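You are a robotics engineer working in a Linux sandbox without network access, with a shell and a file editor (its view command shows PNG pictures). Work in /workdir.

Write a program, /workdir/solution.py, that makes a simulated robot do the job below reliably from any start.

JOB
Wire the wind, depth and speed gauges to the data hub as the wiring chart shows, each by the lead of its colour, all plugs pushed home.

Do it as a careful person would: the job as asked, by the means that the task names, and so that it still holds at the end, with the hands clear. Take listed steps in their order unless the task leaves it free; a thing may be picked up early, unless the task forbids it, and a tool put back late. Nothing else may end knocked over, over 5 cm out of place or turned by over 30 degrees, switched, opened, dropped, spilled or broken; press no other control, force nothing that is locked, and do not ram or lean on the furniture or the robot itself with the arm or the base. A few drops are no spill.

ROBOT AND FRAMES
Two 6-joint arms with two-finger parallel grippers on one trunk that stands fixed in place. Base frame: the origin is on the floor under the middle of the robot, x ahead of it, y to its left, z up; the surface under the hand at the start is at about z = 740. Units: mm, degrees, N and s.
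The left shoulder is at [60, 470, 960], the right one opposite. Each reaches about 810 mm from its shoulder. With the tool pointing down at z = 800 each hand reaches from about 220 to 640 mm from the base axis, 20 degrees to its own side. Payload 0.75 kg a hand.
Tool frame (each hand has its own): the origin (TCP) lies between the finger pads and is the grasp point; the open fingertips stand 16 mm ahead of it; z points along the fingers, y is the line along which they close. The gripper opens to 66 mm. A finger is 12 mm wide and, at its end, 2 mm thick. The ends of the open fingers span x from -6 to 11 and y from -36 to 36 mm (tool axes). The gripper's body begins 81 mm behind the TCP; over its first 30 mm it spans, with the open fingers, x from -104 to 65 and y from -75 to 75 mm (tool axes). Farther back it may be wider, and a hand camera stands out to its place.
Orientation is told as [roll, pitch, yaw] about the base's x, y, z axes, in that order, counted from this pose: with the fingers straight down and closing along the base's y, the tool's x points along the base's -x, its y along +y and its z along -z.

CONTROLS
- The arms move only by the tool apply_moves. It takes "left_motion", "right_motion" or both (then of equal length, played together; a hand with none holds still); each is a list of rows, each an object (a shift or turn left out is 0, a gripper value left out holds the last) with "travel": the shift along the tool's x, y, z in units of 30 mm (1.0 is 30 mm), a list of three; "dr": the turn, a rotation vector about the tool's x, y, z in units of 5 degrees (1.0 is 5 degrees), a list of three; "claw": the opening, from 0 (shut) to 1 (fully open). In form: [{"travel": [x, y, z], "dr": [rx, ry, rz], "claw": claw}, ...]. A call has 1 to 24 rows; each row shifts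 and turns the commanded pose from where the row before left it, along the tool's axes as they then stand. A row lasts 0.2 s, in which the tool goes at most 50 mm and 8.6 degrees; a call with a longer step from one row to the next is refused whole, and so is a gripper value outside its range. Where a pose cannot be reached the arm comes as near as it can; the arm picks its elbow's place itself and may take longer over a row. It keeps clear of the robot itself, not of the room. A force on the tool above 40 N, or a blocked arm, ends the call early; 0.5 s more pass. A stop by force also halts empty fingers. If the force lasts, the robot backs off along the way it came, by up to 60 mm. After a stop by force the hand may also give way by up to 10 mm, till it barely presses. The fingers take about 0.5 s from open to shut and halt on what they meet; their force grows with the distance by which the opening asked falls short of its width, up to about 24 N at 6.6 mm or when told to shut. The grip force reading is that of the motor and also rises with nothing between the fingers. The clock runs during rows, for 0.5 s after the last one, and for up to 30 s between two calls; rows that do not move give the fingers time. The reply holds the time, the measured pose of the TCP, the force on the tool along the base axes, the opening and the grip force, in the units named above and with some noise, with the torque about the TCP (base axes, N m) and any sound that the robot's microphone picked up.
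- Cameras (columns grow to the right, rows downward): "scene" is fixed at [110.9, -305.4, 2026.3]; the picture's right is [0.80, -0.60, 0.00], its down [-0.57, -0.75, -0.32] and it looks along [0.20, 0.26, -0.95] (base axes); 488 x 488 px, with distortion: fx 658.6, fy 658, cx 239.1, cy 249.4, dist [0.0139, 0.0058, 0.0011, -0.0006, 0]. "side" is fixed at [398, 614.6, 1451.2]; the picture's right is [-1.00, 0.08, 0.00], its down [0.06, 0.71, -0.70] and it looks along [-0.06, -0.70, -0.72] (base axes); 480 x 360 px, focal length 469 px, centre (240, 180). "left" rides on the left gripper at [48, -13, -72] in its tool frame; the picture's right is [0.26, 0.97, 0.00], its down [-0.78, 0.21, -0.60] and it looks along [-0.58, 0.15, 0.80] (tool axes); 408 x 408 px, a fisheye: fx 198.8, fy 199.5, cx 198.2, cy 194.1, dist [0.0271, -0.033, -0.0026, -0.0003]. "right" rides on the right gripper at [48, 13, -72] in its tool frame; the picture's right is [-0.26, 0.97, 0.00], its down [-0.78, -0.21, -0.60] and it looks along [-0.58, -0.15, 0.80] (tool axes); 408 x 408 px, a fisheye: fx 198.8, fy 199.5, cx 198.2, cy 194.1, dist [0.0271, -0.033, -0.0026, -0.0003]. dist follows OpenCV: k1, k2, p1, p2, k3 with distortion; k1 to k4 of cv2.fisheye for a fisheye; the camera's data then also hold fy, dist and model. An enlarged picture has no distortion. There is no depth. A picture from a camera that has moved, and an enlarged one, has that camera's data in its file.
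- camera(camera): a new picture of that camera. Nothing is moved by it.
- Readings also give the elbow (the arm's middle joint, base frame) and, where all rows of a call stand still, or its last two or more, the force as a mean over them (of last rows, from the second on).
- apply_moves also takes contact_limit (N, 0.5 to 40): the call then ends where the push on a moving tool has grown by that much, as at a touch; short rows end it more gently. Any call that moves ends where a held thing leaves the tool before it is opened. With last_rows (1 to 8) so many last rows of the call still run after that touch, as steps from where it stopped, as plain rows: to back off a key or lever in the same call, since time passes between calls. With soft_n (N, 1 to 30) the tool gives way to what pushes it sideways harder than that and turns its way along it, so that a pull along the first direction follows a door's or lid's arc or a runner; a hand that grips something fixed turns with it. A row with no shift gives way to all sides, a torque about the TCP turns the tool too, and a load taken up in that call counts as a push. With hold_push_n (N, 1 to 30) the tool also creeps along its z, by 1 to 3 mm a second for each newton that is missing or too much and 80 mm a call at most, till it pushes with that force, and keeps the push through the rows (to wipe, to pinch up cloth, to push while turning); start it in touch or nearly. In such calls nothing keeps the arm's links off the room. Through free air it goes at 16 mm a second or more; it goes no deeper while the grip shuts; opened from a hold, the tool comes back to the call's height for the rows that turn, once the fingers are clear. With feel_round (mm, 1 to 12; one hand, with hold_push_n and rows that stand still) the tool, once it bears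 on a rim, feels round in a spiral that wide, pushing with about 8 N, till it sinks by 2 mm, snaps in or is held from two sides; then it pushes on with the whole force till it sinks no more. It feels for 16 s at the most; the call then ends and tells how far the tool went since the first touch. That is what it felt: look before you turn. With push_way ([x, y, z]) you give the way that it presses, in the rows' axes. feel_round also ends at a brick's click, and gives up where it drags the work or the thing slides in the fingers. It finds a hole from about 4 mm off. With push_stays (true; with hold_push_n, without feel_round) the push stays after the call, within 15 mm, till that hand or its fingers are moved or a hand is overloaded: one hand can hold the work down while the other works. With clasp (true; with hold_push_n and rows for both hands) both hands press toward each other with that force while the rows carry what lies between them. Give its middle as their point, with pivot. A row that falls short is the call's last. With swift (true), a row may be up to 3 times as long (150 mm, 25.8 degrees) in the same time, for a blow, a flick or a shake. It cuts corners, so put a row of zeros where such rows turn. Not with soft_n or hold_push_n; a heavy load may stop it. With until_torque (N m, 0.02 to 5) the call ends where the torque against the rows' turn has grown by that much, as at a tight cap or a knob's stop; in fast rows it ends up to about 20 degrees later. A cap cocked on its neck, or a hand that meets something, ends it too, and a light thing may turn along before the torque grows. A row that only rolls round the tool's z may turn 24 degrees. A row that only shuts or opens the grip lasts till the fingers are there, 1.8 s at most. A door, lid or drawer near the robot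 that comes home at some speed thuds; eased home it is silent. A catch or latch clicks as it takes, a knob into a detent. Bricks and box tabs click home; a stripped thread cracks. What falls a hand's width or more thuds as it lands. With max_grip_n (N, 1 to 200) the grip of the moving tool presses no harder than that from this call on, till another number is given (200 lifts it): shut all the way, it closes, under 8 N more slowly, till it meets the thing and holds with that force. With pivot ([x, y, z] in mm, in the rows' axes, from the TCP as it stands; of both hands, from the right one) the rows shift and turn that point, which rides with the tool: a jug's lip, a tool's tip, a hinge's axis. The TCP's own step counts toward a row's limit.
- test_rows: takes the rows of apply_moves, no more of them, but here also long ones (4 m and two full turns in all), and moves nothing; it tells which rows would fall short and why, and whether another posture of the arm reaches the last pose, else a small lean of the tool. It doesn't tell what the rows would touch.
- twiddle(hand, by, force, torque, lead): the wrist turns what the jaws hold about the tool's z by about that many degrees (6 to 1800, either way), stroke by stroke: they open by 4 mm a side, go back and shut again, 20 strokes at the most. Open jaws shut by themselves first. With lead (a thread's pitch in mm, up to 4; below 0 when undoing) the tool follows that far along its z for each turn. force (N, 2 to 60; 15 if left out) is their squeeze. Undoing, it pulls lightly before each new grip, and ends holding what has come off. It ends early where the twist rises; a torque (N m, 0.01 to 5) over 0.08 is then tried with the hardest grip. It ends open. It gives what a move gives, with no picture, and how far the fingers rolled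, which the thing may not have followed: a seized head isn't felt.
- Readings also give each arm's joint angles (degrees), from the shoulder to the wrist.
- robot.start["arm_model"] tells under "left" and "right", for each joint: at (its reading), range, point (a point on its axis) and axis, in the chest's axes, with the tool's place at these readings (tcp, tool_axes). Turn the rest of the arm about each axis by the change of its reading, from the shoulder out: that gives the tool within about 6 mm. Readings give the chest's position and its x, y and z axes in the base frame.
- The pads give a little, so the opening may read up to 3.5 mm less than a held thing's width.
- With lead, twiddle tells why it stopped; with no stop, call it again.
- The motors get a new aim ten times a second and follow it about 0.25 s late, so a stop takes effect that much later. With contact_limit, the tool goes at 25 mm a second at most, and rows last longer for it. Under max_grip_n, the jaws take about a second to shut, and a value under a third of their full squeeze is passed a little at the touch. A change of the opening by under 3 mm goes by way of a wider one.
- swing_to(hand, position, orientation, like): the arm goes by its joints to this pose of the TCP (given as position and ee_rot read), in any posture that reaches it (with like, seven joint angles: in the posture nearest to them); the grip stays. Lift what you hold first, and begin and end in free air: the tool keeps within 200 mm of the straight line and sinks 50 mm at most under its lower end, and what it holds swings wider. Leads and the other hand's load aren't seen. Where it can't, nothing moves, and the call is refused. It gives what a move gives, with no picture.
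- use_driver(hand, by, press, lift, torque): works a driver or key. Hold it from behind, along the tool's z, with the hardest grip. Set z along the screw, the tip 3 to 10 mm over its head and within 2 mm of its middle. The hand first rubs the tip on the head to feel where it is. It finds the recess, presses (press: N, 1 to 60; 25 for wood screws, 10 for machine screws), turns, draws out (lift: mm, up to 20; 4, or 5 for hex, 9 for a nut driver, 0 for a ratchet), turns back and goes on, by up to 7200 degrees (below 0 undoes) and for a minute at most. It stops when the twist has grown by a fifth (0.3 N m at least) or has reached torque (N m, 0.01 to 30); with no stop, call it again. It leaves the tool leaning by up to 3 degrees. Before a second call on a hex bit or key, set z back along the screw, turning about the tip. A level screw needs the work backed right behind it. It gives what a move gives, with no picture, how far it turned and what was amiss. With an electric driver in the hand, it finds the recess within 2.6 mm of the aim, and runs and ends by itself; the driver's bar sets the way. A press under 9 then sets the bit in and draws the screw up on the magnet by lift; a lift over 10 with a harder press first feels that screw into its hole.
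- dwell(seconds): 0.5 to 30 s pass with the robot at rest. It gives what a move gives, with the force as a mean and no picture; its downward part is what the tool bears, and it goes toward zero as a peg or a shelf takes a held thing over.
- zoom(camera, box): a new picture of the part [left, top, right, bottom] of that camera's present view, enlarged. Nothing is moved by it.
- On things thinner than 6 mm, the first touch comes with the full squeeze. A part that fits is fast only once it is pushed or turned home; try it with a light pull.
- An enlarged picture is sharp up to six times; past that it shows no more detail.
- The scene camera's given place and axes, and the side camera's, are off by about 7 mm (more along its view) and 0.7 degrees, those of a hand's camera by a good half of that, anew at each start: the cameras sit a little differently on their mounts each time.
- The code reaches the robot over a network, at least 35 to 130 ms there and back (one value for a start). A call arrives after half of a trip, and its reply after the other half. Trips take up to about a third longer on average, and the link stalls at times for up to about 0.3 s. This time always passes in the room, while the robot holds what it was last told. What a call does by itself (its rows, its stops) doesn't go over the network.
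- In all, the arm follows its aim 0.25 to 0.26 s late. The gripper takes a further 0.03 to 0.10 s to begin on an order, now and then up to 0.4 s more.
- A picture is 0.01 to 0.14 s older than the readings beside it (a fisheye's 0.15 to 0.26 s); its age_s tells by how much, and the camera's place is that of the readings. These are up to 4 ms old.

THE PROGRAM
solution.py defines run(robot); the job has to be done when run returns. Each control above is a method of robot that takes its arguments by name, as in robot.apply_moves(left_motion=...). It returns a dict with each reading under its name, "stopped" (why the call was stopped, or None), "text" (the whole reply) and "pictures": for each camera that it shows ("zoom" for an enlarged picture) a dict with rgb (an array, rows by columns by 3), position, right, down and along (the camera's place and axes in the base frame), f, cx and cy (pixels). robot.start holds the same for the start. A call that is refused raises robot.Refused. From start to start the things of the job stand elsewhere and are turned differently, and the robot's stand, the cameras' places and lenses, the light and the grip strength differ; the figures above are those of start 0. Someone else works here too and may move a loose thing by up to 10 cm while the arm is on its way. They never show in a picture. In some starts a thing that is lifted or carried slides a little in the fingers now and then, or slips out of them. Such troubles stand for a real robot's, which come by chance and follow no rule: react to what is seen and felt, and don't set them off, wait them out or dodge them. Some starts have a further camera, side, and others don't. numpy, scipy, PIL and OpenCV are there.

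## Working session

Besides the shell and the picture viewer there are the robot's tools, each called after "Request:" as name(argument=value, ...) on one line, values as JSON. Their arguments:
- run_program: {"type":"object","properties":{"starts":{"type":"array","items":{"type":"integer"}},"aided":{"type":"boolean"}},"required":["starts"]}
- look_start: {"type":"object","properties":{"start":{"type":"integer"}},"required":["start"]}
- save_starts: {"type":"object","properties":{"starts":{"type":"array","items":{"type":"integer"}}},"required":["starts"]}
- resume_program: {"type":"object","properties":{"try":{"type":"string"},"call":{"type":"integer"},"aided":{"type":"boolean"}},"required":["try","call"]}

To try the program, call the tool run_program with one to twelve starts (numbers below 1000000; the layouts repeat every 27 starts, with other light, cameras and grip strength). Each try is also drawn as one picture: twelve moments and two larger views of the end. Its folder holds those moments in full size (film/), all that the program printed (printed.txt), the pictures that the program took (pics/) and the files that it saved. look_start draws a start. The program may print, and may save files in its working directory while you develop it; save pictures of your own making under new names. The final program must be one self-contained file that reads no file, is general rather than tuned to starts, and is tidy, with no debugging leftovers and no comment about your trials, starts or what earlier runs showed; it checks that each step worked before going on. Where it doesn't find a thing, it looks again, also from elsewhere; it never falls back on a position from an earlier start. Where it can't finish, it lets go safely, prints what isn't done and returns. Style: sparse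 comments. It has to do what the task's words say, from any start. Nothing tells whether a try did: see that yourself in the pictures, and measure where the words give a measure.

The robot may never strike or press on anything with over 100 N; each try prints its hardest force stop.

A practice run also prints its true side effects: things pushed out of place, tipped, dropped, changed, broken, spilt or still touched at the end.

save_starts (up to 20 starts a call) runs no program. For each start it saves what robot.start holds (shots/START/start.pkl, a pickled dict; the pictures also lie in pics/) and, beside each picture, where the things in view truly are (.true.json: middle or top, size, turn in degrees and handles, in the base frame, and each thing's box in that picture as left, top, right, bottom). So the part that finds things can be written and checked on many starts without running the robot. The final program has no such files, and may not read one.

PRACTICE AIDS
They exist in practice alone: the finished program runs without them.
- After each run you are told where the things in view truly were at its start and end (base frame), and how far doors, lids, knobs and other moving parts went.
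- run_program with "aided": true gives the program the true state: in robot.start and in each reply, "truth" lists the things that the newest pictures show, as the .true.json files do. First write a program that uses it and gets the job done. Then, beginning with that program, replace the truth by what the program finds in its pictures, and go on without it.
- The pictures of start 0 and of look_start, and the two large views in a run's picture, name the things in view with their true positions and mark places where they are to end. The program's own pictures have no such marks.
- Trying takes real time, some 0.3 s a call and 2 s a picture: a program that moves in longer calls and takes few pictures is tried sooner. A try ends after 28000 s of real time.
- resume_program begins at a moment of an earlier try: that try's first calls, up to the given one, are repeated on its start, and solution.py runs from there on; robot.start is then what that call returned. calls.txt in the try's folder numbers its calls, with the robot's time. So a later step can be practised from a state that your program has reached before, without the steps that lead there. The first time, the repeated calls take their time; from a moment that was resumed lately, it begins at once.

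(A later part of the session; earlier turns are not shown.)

View /workdir/runs/050_start1077/film.png

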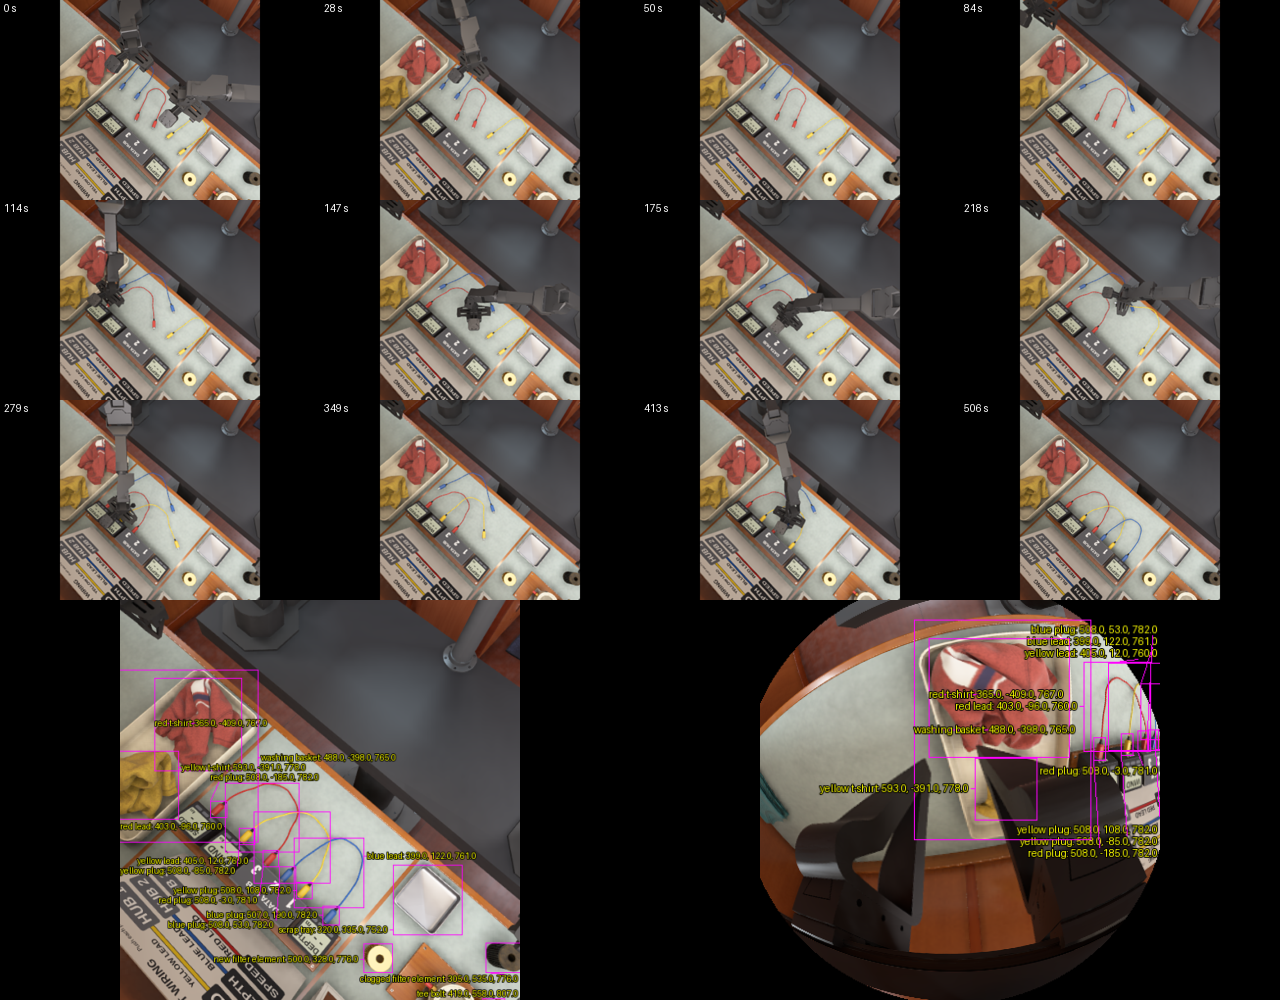

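View /workdir/runs/050_start1111/film.png

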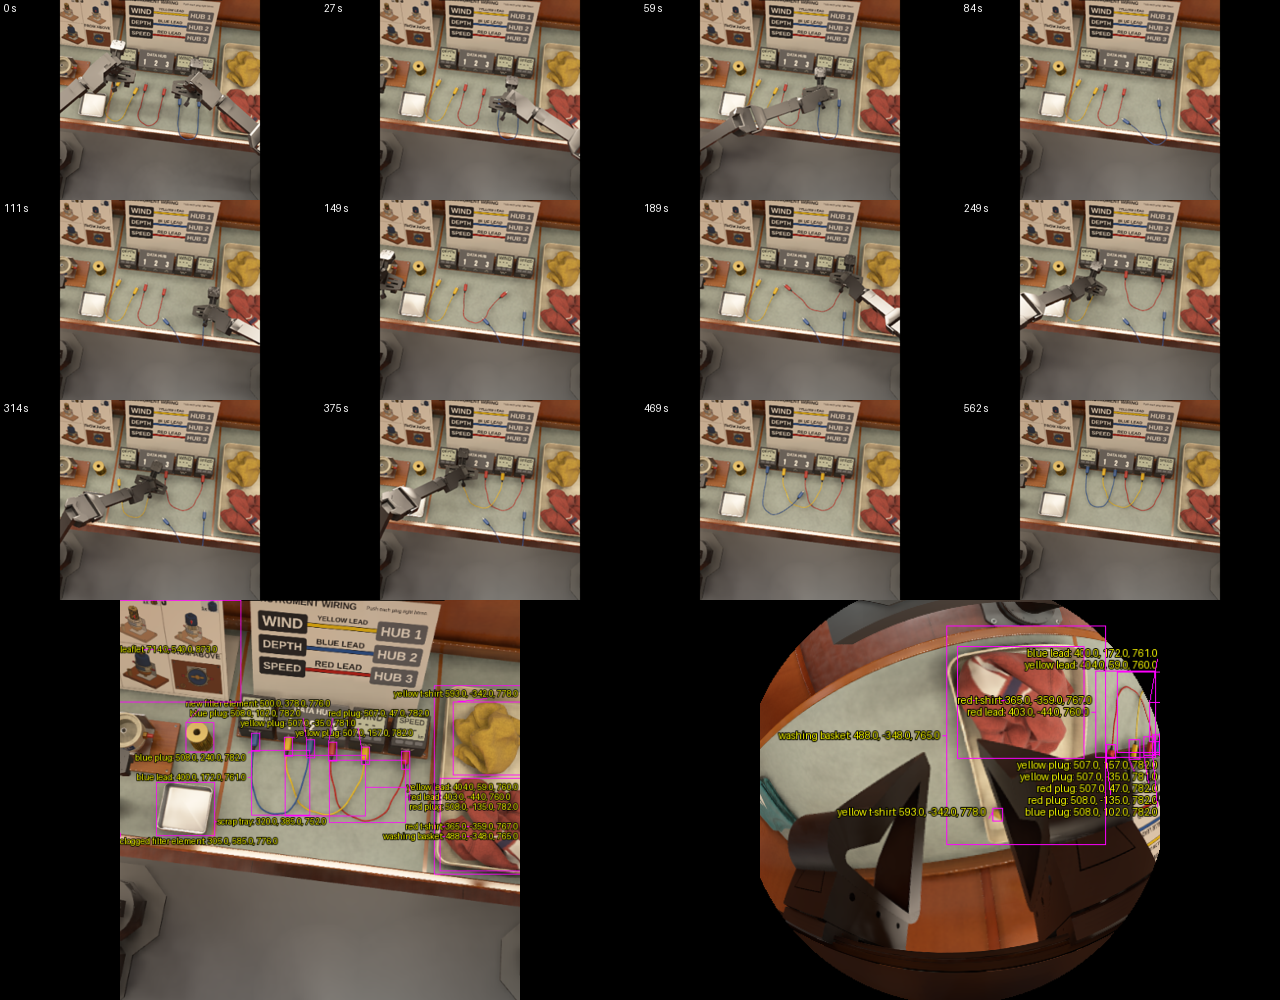

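```bash
cd /workdir; sed -n '/def insert/,/^    def [a-z_]*(.*$/p' solution.py | head -5; grep -n "    def " solution.py | sed -n '30,90p'; echo; awk '$2>140 && $2<260' runs/050_start1077/calls.txt | awk '{printf "%s:%s:%s ", $1,$2,substr($4,1,1)}'; echo; ls runs/050_start1077/pics | grep png | tr '\n' ' '
```

```text
708:    def read_pose(self):
711:    def to_world(self, reading):
714:    def to_reading(self, world):
718:    def pose(self):
722:    def width(self):
725:    def ease(self, target):
728:    def wrist(self, target):
731:    def near(self, target, margin):
734:    def correct(self, change, views=()):
741:    def play(self, rows):
752:    def angles(self):
758:    def move(self, *targets, step=24.0, opening=None, rest=0, way=None, force=0.0):
794:    def grip(self, opening):
797:    def retreat(self):
804:    def view(self, data):
808:    def look(self):
811:    def zoom(self, box):
814:    def box(self, points):
820:    def find_fingertips(self, stations):
846:    def panorama(self):
861:    def look_down(self, panel):
875:    def find_sockets(self, panel, view):
885:    def fit_panel(self, guess, views, reaches, spread=SIGHT_SPREAD):
891:    def sight_panel(self, panel, views, reaches, spread=SIGHT_SPREAD):
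898:    def sight_ring(self, panel, views, y):
970:    def __init__(self, robot):
989:    def socket(self, y, roll=0.0):
992:    def local(self, points):
995:    def sockets(self, colour):
998:    def open_sockets(self, colour):
1001:    def anchors(self, colour):
1004:    def hangs(self, colour):
1010:    def is_home(self, y):
1013:    def park(self, hand, aside=470, height=1020):
1021:    def fixed_view(self, points):
1026:    def find_panel(self):
1042:    def hand_view(self, hand, back, aside, height, pitch):
1051:    def read_chart(self):
1058:    def overviews(self):
1066:    def gap(self, views, y):
1075:    def loose_plugs(self, colour):
1086:    def take_stock(self, views):
1094:    def survey(self):
1109:    def hidden_plug(self, colour):
1119:    def prepare(self, hand):
1135:    def fits(self, hand, tool, margin=0.0):
1144:    def ease_at(self, hand, grip, y, roll):
1147:    def roll_for(self, hand, grip, y):
1151:    def takers(self, y, leeway):
1163:    def givers(self, hands, handle, margin):
1170:    def pairs(self, colour):
1177:        def rank(pair):
1183:    def clearance(self, colours, points):
1194:    def in_the_way(self, order):
1204:    def best_order(self):
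1208:        def cost(order):
1215:    def handle(self, colour, place, behind):
1227:    def handles(self, colour, plug):
1235:    def swept(self, colours):
1244:    def shove(self, colour, plug, partner, middles):
1255:    def resting_places(self, colour, plug, handle):

87:140.1:z 88:141.3:a 89:143.1:a 90:143.8:a 91:144.8:a 92:146.6:a 93:150.8:a 94:150.9:c 95:151.0:z 96:154.1:a 97:154.2:c 98:154.2:z 99:156.1:a 100:157.5:a 101:158.9:a 102:160.5:a 103:161.8:a 104:163.4:a 105:164.8:a 106:166.2:a 107:167.6:a 108:171.2:a 109:175.0:a 110:175.1:c 111:175.2:z 112:177.4:a 113:177.5:c 114:177.6:z 115:179.5:a 116:181.8:a 117:184.6:a 118:186.4:a 119:187.6:a 120:188.4:a 121:189.3:a 122:191.2:a 123:196.3:a 124:196.4:z 125:196.5:z 126:204.3:a 127:204.4:c 128:205.9:a 129:206.0:z 130:207.2:a 131:208.8:a 132:209.6:a 133:210.5:a 134:212.3:a 135:217.1:a 136:218.3:a 137:219.1:a 138:220.0:a 139:221.8:a 140:227.2:a 141:227.3:z 142:227.4:z 143:235.8:a 144:236.8:a 145:236.9:c 146:238.4:a 147:238.5:z 148:239.5:a 149:241.1:a 150:241.9:a 151:242.9:a 152:244.7:a 153:249.3:a 154:249.3:c 155:249.4:z 156:251.7:a 157:251.8:c 158:251.9:z 159:253.7:a 160:255.7:a 161:257.1:a 162:258.5:a 
000_left.png 000_right.png 000_scene.png 000_side.png 004_zoom.png 005_zoom.png 006_zoom.png 010_zoom.png 012_zoom.png 014_zoom.png 017_left.png 022_zoom.png 024_zoom.png 026_zoom.png 029_right.png 033_left.png 034_zoom.png 035_zoom.png 036_zoom.png 037_zoom.png 038_zoom.png 039_zoom.png 040_zoom.png 041_zoom.png 044_zoom.png 045_zoom.png 048_right.png 050_zoom.png 066_zoom.png 067_zoom.png 071_right.png 073_zoom.png 082_right.png 083_zoom.png 085_right.png 086_zoom.png 099_zoom.png 100_zoom.png 103_left.png 105_zoom.png 113_left.png 114_zoom.png 116_left.png 117_zoom.png 132_left.png 133_zoom.png 135_left.png 136_zoom.png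 148_zoom.png 149_zoom.png 151_left.png 153_zoom.png 167_zoom.png 168_zoom.png 172_right.png 174_zoom.png 182_right.png 183_zoom.png 185_right.png 186_zoom.png 192_right.png 193_zoom.png 196_right.png 197_zoom.png 210_zoom.png 211_zoom.png 214_left.png 216_zoom.png 223_left.png 224_zoom.png 227_left.png 228_zoom.png 230_left.png 231_zoom.png 251_zoom.png 252_zoom.png 254_left.png 256_zoom.png 264_left.png 265_zoom.png 267_left.png 268_zoom.png 270_left.png 271_zoom.png 282_zoom.png 283_zoom.png 285_right.png 287_zoom.png 302_zoom.png 303_zoom.png 305_left.png 307_zoom.png 315_left.png 316_zoom.png 318_left.png 319_zoom.png 330_zoom.png 331_zoom.png 334_left.png 336_zoom.png 344_left.png 345_zoom.png 347_left.png 348_zoom.png 358_zoom.png 359_zoom.png 
```

```bash
cd /workdir; sed -n '1341,1633p' solution.py
```

```text
    # Handling

    def adapted(self, hand, plug, grip):
        """The grip for a plug that may be tipped: it follows the plug as far as the hand has room."""
        pivot = pose([GRIP_X, 0, 0])
        grips = [pivot @ pose(rotation=turn(-share * dip_of(plug) * LEFT)) @ inv(pivot) @ grip for share in (0, 0.5, 1)]
        return next((grip for grip in grips if self.fits(hand, plug @ grip, -4)), grips[-1])

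    def locate(self, hand, colour, plug, grip):
        """A lying plug's pose as the hand sees it from close above."""
        near = TopView([hand.look()], pose(middle_of(plug)), (70, 70)).plugs(colour)
        near = [seen for _, seen in near if distance(seen, plug) < 35]
        if not near:
            raise Trouble(f"the {colour} plug isn't where it was")
        plug = near[0]
        for _ in range(3):
            tool = plug @ self.adapted(hand, plug, grip)
            if not self.fits(hand, tool, -4):
                raise Trouble(f"the {colour} plug has moved out of reach")
            hand.move(raised(tool, 32), step=10, rest=2)
            view = hand.zoom(hand.box(apply(plug, cube([-20, 0, 0], [32, 16, 14]))))
            seen, share = fit_askew_plug(view, colour, plug, [4, 4, 3, 3, 3, 8], LYING_TWISTS)
            if share < 0.45:
                raise Trouble(f"the {colour} plug isn't clearly to be seen")
            middle = np.maximum(middle_of(seen), [-np.inf, -np.inf, TABLE_Z + PLUG_HALF - 2])
            before, plug = plug, lying_plug(middle, heading_of(seen), dip_of(seen) if abs(dip_of(seen)) > 8 else 0)
            if distance(before, plug) < 7 and np.linalg.norm(turn_vector((inv(before) @ plug)[:3, :3])) < 10:
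                break
        return plug

    def locate_cable(self, hand, colour, place, grip):
        """A place on a cable as the hand sees it from above, and once more from close above."""
        line = np.outer(np.arange(-10, 11, 2), [1, 0, 0])
        for reach in (36, 15):
            point = place @ pose([GRIP_X, 0, CABLE_HALF - PLUG_HALF])
            near = TopView([hand.look()], pose(point[:3, 3]), (50, 50))
            shown = np.minimum(cv2.GaussianBlur(np.float32(near.masks[colour]), (0, 0), 1.2), 0.85)
            options = list(product(range(-reach, reach + 1), range(-20, 21, 10)))
            scores = [near.at(shown, apply(point @ level_pose([0, aside, 0], bend), line)).mean() - 0.01 * abs(aside)
                      for aside, bend in options]
            aside, bend = options[np.argmax(scores)]
            place = place @ level_pose([GRIP_X, aside, 0], bend) @ pose([-GRIP_X, 0, 0])
            if max(scores) < 0.35 or not self.fits(hand, place @ grip, -4):
                raise Trouble(f"the {colour} cable isn't where it was")
            hand.move(raised(place @ grip, 25), step=10, rest=2)
        return place

    def close_on(self, hand, place, grip, widths):
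        hand.move(raised(place @ grip, 18), step=6)
        hand.move(place @ grip, step=4, way=-UP)
        hand.move(hand.pose)
        hand.grip(0)
        if not widths[0] < hand.width < widths[1]:
            raise Trouble(f"the fingers closed to {hand.width} mm")
        self.held = inv(grip)

    def free_pin(self, hand, colour, plug):
        """Draws a gripped plug back if its pin lies under another lead, which it would hook."""
        covered = self.top.at(self.top.others(colour), apply(plug, PIN_ZONE)).mean() > 0.06
        drawn = pose(3 * UP - 24 * plug[:3, 0]) @ hand.pose
        if covered and self.fits(hand, drawn, -4):
            hand.move(drawn, step=6)

    def pick(self, hand, colour, handle, grip):
        above = pose([0, 15 * hand.sign, 140]) @ handle.pose @ grip
        hand.move(above, raised(handle.pose @ grip, 55), opening=APPROACH_OPENING, rest=2)
        if handle.behind:
            place, widths = raised(self.locate_cable(hand, colour, handle.pose, grip), -4), CABLE_WIDTHS
        else:
            place, widths = self.locate(hand, colour, handle.pose, grip), PLUG_WIDTHS
            grip = self.adapted(hand, place, grip)
        if handle.opening < APPROACH_OPENING:
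            hand.grip(handle.opening)
        self.close_on(hand, place, grip, widths)
        if not handle.behind:
            self.free_pin(hand, colour, handle.pose)
        back = np.clip(self.local(hand.pose[:3, 3])[0] + 65, 0, 20)
        hand.move(pose(30 * UP - back * self.panel[:3, 0]) @ hand.pose, step=8, rest=2)

    def carry(self, hand, goal):
        """Takes the held plug over the other leads to a pose."""
        ends = [hand.pose @ self.held, goal]
        height = TABLE_Z + SOCKET_HEIGHT + 30
        stations = [raised(end, max(height - end[2, 3], 0)) for end in ends] + [goal]
        hand.move(*[station @ inv(self.held) for station in stations], step=15, rest=2)

    def let_go(self, hand):
        hand.move(hand.pose)
        hand.grip(APPROACH_OPENING)
        away = np.cross(np.cross(hand.pose[:3, 1], UP), hand.pose[:3, 1])
        self.held = None
        hand.move(pose(55 * away) @ hand.pose, step=10)

    def hoist(self, hand, goal):
        """Lifts a lead by the held plug till its other end dangles over the counter, well to the side of the goal."""
        tops = [self.panel @ tool_pose([-70, y, 380], pitch=55) for y in range(-260, 171, 20)]
        top = max(tops, key=lambda top: (min(hand.ease(top), 5), distance(top, goal)))
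        hand.move(raised(hand.pose, 50), top, step=15, rest=5)

    def put_down(self, hand, colour, place):
        if self.hangs(colour):
            self.hoist(hand, place)
        self.carry(hand, raised(place, 12))
        hand.move(raised(place, 1.5) @ inv(self.held), step=4, way=-UP)
        self.let_go(hand)

    def pin_tip(self, hand, socket):
        """Where the held plug's pin ends, in the socket's frame."""
        return apply(inv(socket) @ hand.pose @ self.held, [PIN_LENGTH, 0, 0])

    def aim(self, socket, depth, aside=(0, 0)):
        """The tool's pose that brings the pin's end to a depth in the socket."""
        return socket @ pose([depth - PIN_LENGTH, *aside]) @ inv(self.held)

    def sight(self, hand, y):
        """Measures the held plug in pictures that also show its socket, and returns them."""
        plug = hand.pose @ self.held
        points = np.vstack([apply(plug, cube([-20, 0, 0], [22, 11, 11])),
                            apply(self.socket(y), cube([0, 0, 0], [0, 13, 13]))])
        views = [hand.look(), hand.zoom(hand.box(points))]
        plug, share = fit_askew_plug(views[1], self.wiring[y], plug, [4, 1.5, 3, 2, 8, 2], HELD_TWISTS)
        if share < 0.45:
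            raise Trouble(f"the {self.wiring[y]} plug isn't in the fingers as it should be")
        self.held = inv(hand.pose) @ plug
        return views

    def seek_ring(self, hand, y, socket):
        """Shifts the plug about before the panel until the socket's ring shows between the fingers."""
        shift = hand.shift
        for up, aside in product((0, 8, -8), (0, 12, -12)):
            hand.shift = shift + self.panel[:3, :3] @ [0, aside, up]
            hand.move(self.aim(socket, -STAND_OFF), step=6, rest=2)
            if hand.sight_ring(self.panel, self.sight(hand, y), y):
                return
        raise Trouble("the socket isn't clearly to be seen")

    def line_up(self, hand, y, socket):
        """Holds the plug straight before its socket, with the ring in sight."""
        for _ in range(4):
            if not hand.sight_ring(self.panel, self.sight(hand, y), y):
                self.seek_ring(hand, y, socket)
            if np.linalg.norm(turn_vector((inv(hand.pose) @ self.aim(socket, 0))[:3, :3])) < 5:
                return
            hand.move(self.aim(socket, -STAND_OFF), step=6, rest=2)
        raise Trouble("the plug doesn't come straight before its socket")

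    def enter(self, hand, socket, aside):
        """Nudges the pin into the socket's mouth."""
        for _ in range(3):
            hand.move(self.aim(socket, -3, aside), step=1.5)
            if np.linalg.norm(self.pin_tip(hand, socket)[1:] - aside) < 1.4:
                break
            hand.move(self.aim(socket, -12, aside), step=3)
            hand.move(self.aim(socket, -7, aside), step=1.5)
        for _ in range(3):
            hand.move(self.aim(socket, 4.5, aside), step=1.0, way=socket[:3, 0])
            tip = self.pin_tip(hand, socket)
            if tip[0] > 2.2 or np.linalg.norm(tip[1:] - aside) > 2.2:
                break
        return tip[0] > 2.2

    def push_home(self, hand, socket):
        """Pushes harder and harder; tells whether the plug snapped in."""
        for force in (4, 9, 13, 17, 22, 27):
            tip = self.pin_tip(hand, socket)
            if hand.heard_snap or np.linalg.norm(tip[1:]) > 4:
                break
            goal = self.aim(socket, max(tip[0], PIN_LENGTH), tip[1:] / 2)
            hand.move(goal, step=1.0, rest=3, way=socket[:3, 0], force=force)
        hand.move(hand.pose, rest=2)
        return hand.heard_snap

    def plug_in(self, hand, y, grip):
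        socket = self.socket(y, self.roll_for(hand, grip, y))
        self.carry(hand, socket @ pose([-STAND_OFF - PIN_LENGTH, 0, 0]))
        for aside in np.array([(0, 0), (0, 0), (0, -1.3), (0, 1.3), (1.3, 0), (-1.3, 0)]):
            self.line_up(hand, y, socket)
            socket = self.socket(y, self.roll_for(hand, inv(self.held), y))
            hand.move(self.aim(socket, -10), step=4, rest=2)
            hand.sight_panel(self.panel, self.sight(hand, y), (3, 2, 1, 1))
            if self.enter(hand, socket, aside) and self.push_home(hand, socket):
                return self.let_go(hand)
            hand.move(self.aim(socket, -10), self.aim(socket, -STAND_OFF), step=3, rest=2)
        raise Trouble(f"the {self.wiring[y]} plug doesn't go home")

    def push_again(self, hand, y, grip):
        """Grips a plug that seems to stand proud of its socket and pushes it home."""
        socket = self.socket(y, self.roll_for(hand, grip, y))
        plug = socket @ pose([-self.gaps[y], 0, 0])
        stations = raised(pose([-50, 0, 0]) @ plug @ grip, 100), raised(pose([-20, 0, 0]) @ plug @ grip, 35)
        hand.move(*stations, opening=APPROACH_OPENING, rest=3)
        hand.sight_panel(self.panel, [hand.look()], (5, 3, 2, 1, 1), [4, 4, 4, 1, 1, 1])
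        self.close_on(hand, plug, grip, PLUG_WIDTHS)
        hand.sight_panel(self.panel, self.sight(hand, y), (2, 1, 1))
        if not self.push_home(hand, socket):
            hand.sight_panel(self.panel, self.sight(hand, y), (2, 1, 1))
            if y not in self.snapped or self.pin_tip(hand, socket)[0] < PIN_LENGTH - WIDEST_GAP:
                raise Trouble(f"the {self.wiring[y]} plug doesn't go home")
            self.snapped[y] = self.gaps[y] + 1
        self.let_go(hand)

    def recover(self, hand):
        """Puts down what the hand may hold, and takes the hand up."""
        if self.held is not None and hand.width > 1 and not hand.heard_snap:
            plug = inv(self.panel) @ hand.pose @ self.held
            back = self.panel @ pose([min(-80 - plug[0, 3], 0), 0, 0])
            place = back @ level_pose([*plug[:2, 3], LYING + 2], heading_of(plug))
            self.held, held = None, self.held
            hand.move(back @ plug @ inv(held), place @ inv(held), step=6)
        self.let_go(hand)

    def step(self):
        """Does the next thing that can be done."""
        for y in self.gaps:
            if not self.is_home(y):
                hand, grip = self.takers(y, 0)[0]
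                return self.seat(self.push_again, hand, y, grip)
        for colour, plug, y, aside, limit in self.tasks():
            if plan := self.plan(colour, plug, y, aside, limit):
                break
        else:
            raise Trouble("no hand can get at a loose plug")
        hand, handle, grip, place = plan
        if not self.attempt(hand, lambda: self.pick(hand, colour, handle, grip)):
            self.misses.append((hand, handle.pose))
        elif place is None:
            self.seat(self.plug_in, hand, y, grip)
        elif not self.attempt(hand, lambda: self.put_down(hand, colour, place)):
            self.misses.append((hand, handle.pose))
        elif aside:
            self.clearings += 1
        else:
            self.rests[colour].append(place)

    def seat(self, action, hand, y, grip):
        """Runs an action that is to get a plug home, and notes how it went."""
        if not self.attempt(hand, lambda: action(hand, y, grip)):
            self.jams.append((hand, y))
        if hand.heard_snap:
            self.snapped.setdefault(y, WIDEST_GAP)

    def attempt(self, hand, action):
        """Runs an action; if it fails, leaves the hand empty and clear."""
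        hand.heard_snap = False
        try:
            action()
            return True
        except (Trouble, self.robot.Refused) as trouble:
            print(f"Setback: {trouble}.")
            hand.tilt, hand.shift = hand.trusted
            try:
                self.recover(hand)
            except Trouble:
                self.held = None
                hand.retreat()
            return False

    def clear_view(self, *rest):
        for hand in self.hands:
            if not any(self.attempt(hand, lambda: self.park(hand, *rest)) for _ in range(3)):
                raise Trouble(f"the {hand.side} arm doesn't get out of the way")

    def work(self):
        self.panel = self.find_panel()
        for hand in self.hands:
            self.clear_view()
            if not any(self.attempt(hand, lambda: self.prepare(hand)) for _ in range(2)):
                raise Trouble(f"the {hand.side} hand doesn't see the sockets")
        self.clear_view()
        self.wiring = self.read_chart()
        self.survey()
        self.order = self.best_order()
        for _ in range(MOST_STEPS):
            if all(map(self.is_home, self.wiring)):
                return
            self.step()
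            self.clear_view()
            self.survey()


def run(robot):
    job = Job(robot)
    try:
        job.work()
    except (Trouble, robot.Refused) as trouble:
        print(f"Gave up: {trouble}.")
        with suppress(Trouble):
            job.clear_view()
    if not job.wiring:
        print("Not done: no lead is plugged in.")
    for y, colour in job.wiring.items():
        if not job.is_home(y):
            print(f"Not done: the {colour} lead isn't home in {'the hub' if y in HUB_SOCKETS else 'its gauge'}.")
```

```bash
cd /workdir; for s in 1077 1111; do echo "== $s"; awk 'BEGIN{p=0}{d=$2-p; p=$2; if($4=="apply_moves"){printf "%s(%.1f) ", $1,d; if(d>4.6) printf "\n"} else printf "%s ", substr($4,1,1)}' runs/050_start$s/calls.txt; echo; done; sed -n '758,803p' solution.py
```

```text
== 1077
1(3.8) 2(3.8) z z z 6(3.6) 7(1.8) z 9(1.3) z 11(1.4) z 13(3.2) c 15(3.9) 16(4.1) 17(1.8) z 19(1.3) z 21(1.4) z 23(3.2) c 25(4.8) 
26(4.2) c z z z z z z z z 36(4.1) z z 39(9.6) 
c 41(1.7) z 43(1.2) 44(1.6) 45(0.8) 46(1.0) 47(1.7) 48(5.2) 
49(1.2) 50(0.8) 51(1.0) 52(1.8) 53(5.4) 
54(1.2) z z 57(9.3) 
58(0.8) c 60(1.5) z 62(1.2) 63(1.6) 64(0.8) 65(1.0) 66(1.7) 67(4.2) c z 70(2.5) c z 73(1.7) 74(2.4) 75(2.8) 76(2.0) 77(1.2) 78(0.7) 79(1.0) 80(1.8) 81(4.2) z z 84(10.1) 
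c 86(1.6) z 88(1.2) 89(1.8) 90(0.7) 91(1.0) 92(1.8) 93(4.2) c z 96(3.1) c z 99(1.9) 100(1.4) 101(1.4) 102(1.6) 103(1.3) 104(1.6) 105(1.4) 106(1.4) 107(1.4) 108(3.6) 109(3.8) c z 112(2.2) c z 115(1.9) 116(2.3) 117(2.8) 118(1.8) 119(1.2) 120(0.8) 121(0.9) 122(1.9) 123(5.1) 
z z 126(7.8) 
c 128(1.5) z 130(1.2) 131(1.6) 132(0.8) 133(0.9) 134(1.8) 135(4.8) 
136(1.2) 137(0.8) 138(0.9) 139(1.8) 140(5.4) 
z z 143(8.4) 
144(1.0) c 146(1.5) z 148(1.0) 149(1.6) 150(0.8) 151(1.0) 152(1.8) 153(4.6) 
c z 156(2.3) c z 159(1.8) 160(2.0) 161(1.4) 162(1.4) 163(3.6) c z 166(2.8) c z 169(1.9) 170(2.2) 171(1.2) 172(2.7) 173(2.2) 174(2.0) 175(1.2) 176(0.8) 177(1.0) 178(1.7) 179(4.8) 
z z 182(7.8) 
c 184(1.8) z 186(1.2) 187(1.6) 188(0.8) 189(1.0) 190(1.8) 191(4.8) 
c z 194(3.4) c z 197(2.9) c z 200(1.8) 201(1.4) 202(1.4) 203(1.6) 204(2.2) 205(1.2) 206(2.8) 207(2.2) 208(1.8) 209(1.8) 210(1.8) 211(1.4) 212(4.6) 
213(0.8) 214(1.0) 215(1.8) 216(4.4) z z 219(8.4) 
c 221(1.6) z 223(1.2) 224(1.6) 225(0.8) 226(0.9) 227(1.8) 228(3.8) c z 231(1.5) c z 234(2.5) c z 237(1.7) 238(2.4) 239(2.6) 240(1.8) 241(1.2) 242(0.7) 243(1.0) 244(1.8) 245(4.6) 
z z 248(6.6) 
c 250(1.8) z 252(1.0) 253(1.6) 254(0.8) 255(0.9) 256(1.8) 257(5.4) 
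258(0.8) 259(1.0) 260(0.8) 261(0.9) 262(1.8) 263(5.4) 
264(1.0) z z 267(7.4) 
c 269(1.6) z 271(1.3) 272(1.5) 273(0.8) 274(1.0) 275(1.8) 276(5.0) 
c z 279(2.8) c z 282(2.4) 283(2.4) 284(2.6) 285(1.7) 286(1.2) 287(0.8) 288(1.3) 289(1.8) 290(4.0) z z 293(7.3) 
294(0.8) c 296(1.5) z 298(1.2) 299(1.6) 300(0.7) 301(1.0) 302(1.8) 303(2.4) c z 306(2.7) c z 309(2.0) 310(2.4) 311(2.8) 312(1.8) 313(1.2) 314(0.8) 315(1.0) 316(1.7) 317(5.0) 
z z 
== 1111
1(3.0) 2(4.4) z z z 6(3.2) 7(1.8) z 9(1.4) z 11(1.4) z 13(3.2) c 15(4.1) 16(4.2) 17(1.6) z 19(1.4) z 21(1.4) z 23(3.2) c 25(5.0) 
26(3.8) c z z z z z z z z 36(3.9) z z 39(10.0) 
40(1.3) c 42(1.5) z 44(1.2) 45(1.6) 46(0.7) 47(1.0) 48(1.8) 49(5.4) 
50(1.3) 51(0.8) 52(1.0) 53(1.8) 54(5.3) 
z z 57(9.7) 
c 59(1.5) z 61(1.2) 62(1.6) 63(0.7) 64(1.0) 65(1.8) 66(3.4) 67(1.5) 68(0.8) 69(1.5) 70(1.8) 71(4.0) z z 74(10.3) 
75(0.8) c 77(1.8) z 79(1.2) 80(1.5) 81(0.8) 82(1.0) 83(1.7) 84(4.2) 85(1.4) 86(0.8) 87(1.0) 88(1.9) 89(5.4) 
90(1.2) z z 93(10.0) 
94(0.8) c 96(1.5) z 98(1.3) 99(1.8) 100(0.7) 101(1.0) 102(2.0) 103(4.0) c z 106(3.2) c z 109(2.3) 110(2.4) 111(2.7) 112(1.8) 113(1.2) 114(0.8) 115(0.9) 116(1.8) 117(4.4) z z 120(9.2) 
c 122(1.5) z 124(1.4) 125(1.6) 126(0.8) 127(1.0) 128(1.7) 129(4.6) c z 132(2.8) c z 135(1.9) 136(2.4) 137(1.1) 138(1.2) 139(2.7) 140(2.0) 141(1.2) 142(0.8) 143(1.0) 144(1.8) 145(4.9) 
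z z 148(7.7) 
c 150(1.6) z 152(1.2) 153(1.6) 154(0.8) 155(1.0) 156(1.7) 157(2.6) 158(0.7) 159(1.0) 160(1.8) 161(4.2) z z 164(7.8) 
c 166(1.6) z 168(1.2) 169(1.6) 170(1.0) 171(1.0) 172(1.8) 173(3.8) 174(1.2) 175(0.7) 176(1.3) 177(1.8) 178(4.8) 
z z 181(8.6) 
c 183(1.6) z 185(1.2) 186(1.6) 187(0.8) 188(1.0) 189(1.7) 190(4.0) c z 193(2.7) c z 196(1.6) 197(2.2) 198(2.8) 199(2.4) 200(2.2) 201(1.9) 202(1.6) 203(1.4) 204(0.8) 205(0.9) 206(1.6) 207(5.4) 
208(0.8) z z 211(8.4) 
c 213(1.6) z 215(1.2) 216(1.6) 217(0.7) 218(1.0) 219(1.8) 220(4.4) c z 223(2.7) c z 226(2.4) 227(2.2) 228(1.2) 229(2.6) 230(1.9) 231(1.2) 232(0.8) 233(0.9) 234(1.8) 235(4.4) z z 238(7.0) 
c 240(1.6) z 242(1.3) 243(1.5) 244(0.8) 245(1.0) 246(1.8) 247(5.6) 
248(0.7) 249(1.2) 250(0.8) 251(1.0) 252(1.7) 253(5.5) 
254(1.2) z z 257(7.4) 
c 259(1.6) z 261(1.2) 262(1.6) 263(0.8) 264(0.9) 265(1.8) 266(5.4) 
267(0.8) c z 270(2.9) c z 273(2.4) 274(1.4) 275(1.2) 276(1.7) 277(2.2) 278(2.5) 279(1.8) 280(1.2) 281(0.8) 282(0.9) 283(1.8) 284(3.8) z z 287(6.8) 
c 289(1.5) z 291(1.2) 292(1.5) 293(0.8) 294(1.0) 295(1.8) 296(3.5) c z 299(2.3) c z 302(2.7) c z 305(2.1) 306(2.2) 307(2.8) 308(1.7) 309(1.8) 310(1.8) 311(1.7) 312(1.0) 313(4.7) 
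314(0.7) 315(1.0) 316(1.8) 317(4.6) 
z z 320(6.7) 
c 322(1.5) z 324(1.0) 325(1.8) 326(0.8) 327(0.9) 328(1.8) 329(3.4) c z 332(2.7) c z 335(1.8) 336(2.2) 337(1.1) 338(2.8) 339(2.0) 340(1.1) 341(0.8) 342(1.3) 343(1.8) 344(4.6) 
z z 
    def move(self, *targets, step=24.0, opening=None, rest=0, way=None, force=0.0):
        """Takes the TCP along straight lines, adding to each joint what its friction swallows.

        way is a direction in which the hand may meet something, and force a further push in it.
        The joints' aims then stay ahead of the hand, and the next free move takes that back.
        """
        angles, slack, before = self.angles(), self.slack, self.push + self.lag
        aim = self.chain.forward(angles + slack + before)[0]
        push, lag = np.zeros((2, 6))
        if way is not None:
            slopes = self.chain.forward(angles)[1]
            push = force * way @ slopes[:3] / JOINT_STIFFNESS
            lag = self.lag - np.linalg.solve(slopes, np.append(way * (way @ slopes[:3] @ self.lag), np.zeros(3)))
        stations = self.chain.stations(angles, map(self.to_reading, targets))
        places = list(straight_path(self.read_pose(), stations, step))
        rows = []
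        for count, place in enumerate(places, 1):
            wanted = self.chain.solve(place, angles)
            if wanted is None:
                raise Trouble(f"the way is out of the {self.side} arm's reach")
            moving = np.abs(wanted - angles) > JOINT_GRAIN
            slack = np.where(moving, np.sign(wanted - angles) * JOINT_PLAY, slack)
            angles = np.where(moving, wanted, angles)
            lead = before + (push + lag - before) * count / len(places)
            for goal in straight_path(aim, [self.chain.forward(angles + slack + lead)[0]], 45.0):
                rows.append(row_for(inv(aim) @ goal))
                aim = goal
        if opening is not None:
            rows[0]["claw"] = opening / FULL_OPENING
        self.slack, self.push, self.lag = slack, push, lag
        self.play(rows + [{"travel": [0, 0, 0]}] * rest)
        if way is not None:
            self.lag = lag + angles - self.angles()
        elif np.linalg.norm(self.pose[:3, 3] - targets[-1][:3, 3]) > 35:
            raise Trouble(f"the {self.side} hand fell short")

    def grip(self, opening):
        self.play([{"claw": opening / FULL_OPENING}])

    def retreat(self):
        """Lets go and draws the hand up and toward its shoulder, whatever its posture."""
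        self.grip(APPROACH_OPENING)
        now = self.read_pose()
        way = unit(unit(self.chain.points[1] - now[:3, 3]) + 2 * UP)
        self.play([{"travel": (0.5 * way @ now[:3, :3]).tolist()}] * 5)
```

```bash
cd /workdir; python3 - <<'E'
import glob,os,re
from PIL import Image, ImageDraw
def shots(run):
    calls=[l.split() for l in open(f'runs/{run}/calls.txt')]
    looks=[int(c[0]) for c in calls if c[3] in('zoom','camera')]
    files=sorted(f for f in glob.glob(f'runs/{run}/pics/*.png') if not os.path.basename(f).startswith('000'))
    assert len(looks)==len(files),(len(looks),len(files))
    return dict(zip(looks,files))
sheet=Image.new('RGB',(1440,720))
for r,(run,cs) in enumerate([('050_start1077',[198,199,235,236]),('050_start1111',[303,304,333,334])]):
    s=shots(run)
    for k,c in enumerate(cs):
        im=Image.open(s[c]).convert('RGB').resize((360,360))
        ImageDraw.Draw(im).text((4,4),f'{run} call {c}',fill=(255,255,0))
        sheet.paste(im,(360*k,360*r))
sheet.save('/tmp/stops_050.png')
E
grep -c "held thing left" runs/049_start*/printed.txt runs/050_start*/printed.txt | grep -v ":0"; cat runs/049_start*/printed.txt runs/050_start*/printed.txt | sed 's/row [0-9]*/row N/; s/left hand\|right hand/hand/g' | cut -c1-120 | sort | uniq -c; cmp solution.py runs/050_start1119/solution.py && cmp solution.py runs/049_start1075/solution.py && echo "same file"
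```

```text
runs/049_start1069/printed.txt:2
runs/049_start1073/printed.txt:1
runs/049_start1074/printed.txt:1
runs/049_start1135/printed.txt:1
runs/049_start1172/printed.txt:3
runs/050_start1111/printed.txt:1
runs/050_start1114/printed.txt:1
      1 Setback: the fingers closed to 0.0 mm.
      2 Setback: the hand was stopped: stopped in row N (hand): the force on the tool passed its limit at 40 N (the readings are
     10 Setback: the hand was stopped: stopped in row N (hand): the held thing left the tool; the commanded pose is now the meas
same file
```

View /tmp/stops_050.png

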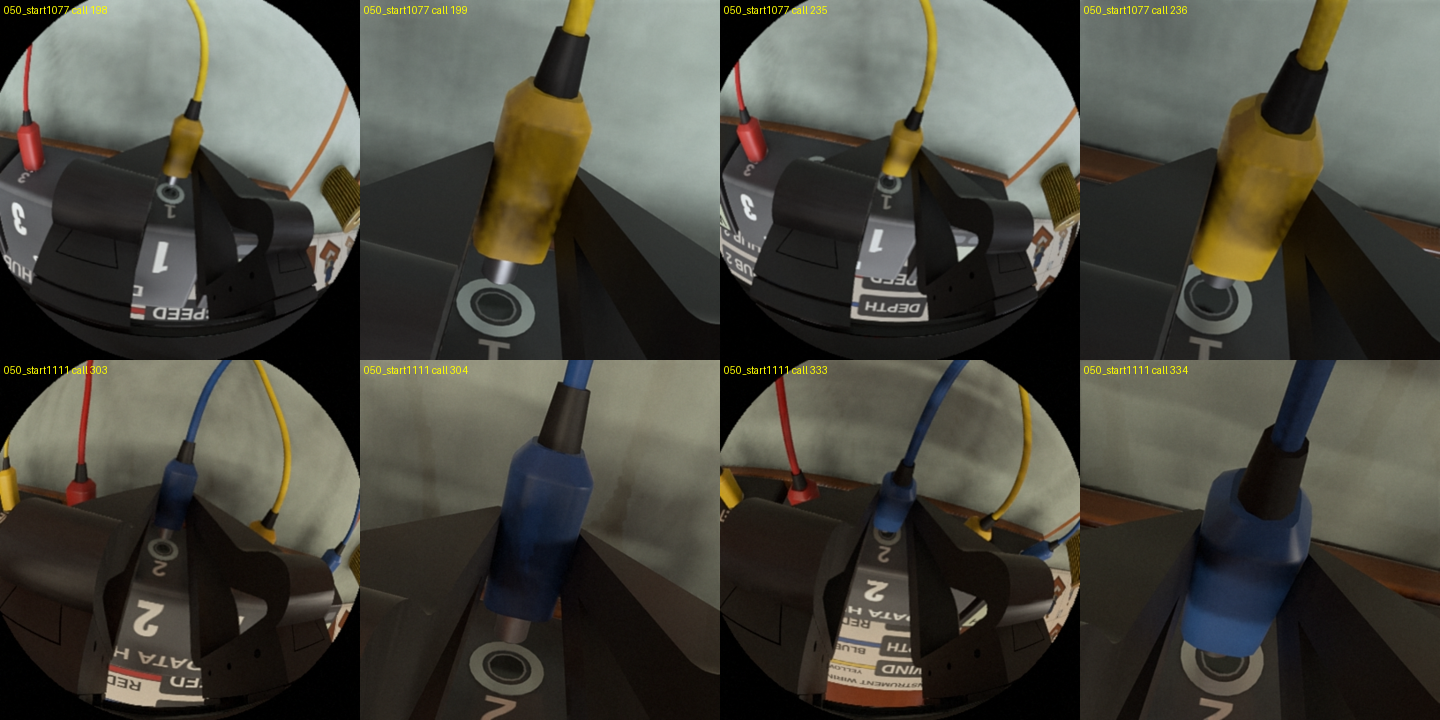

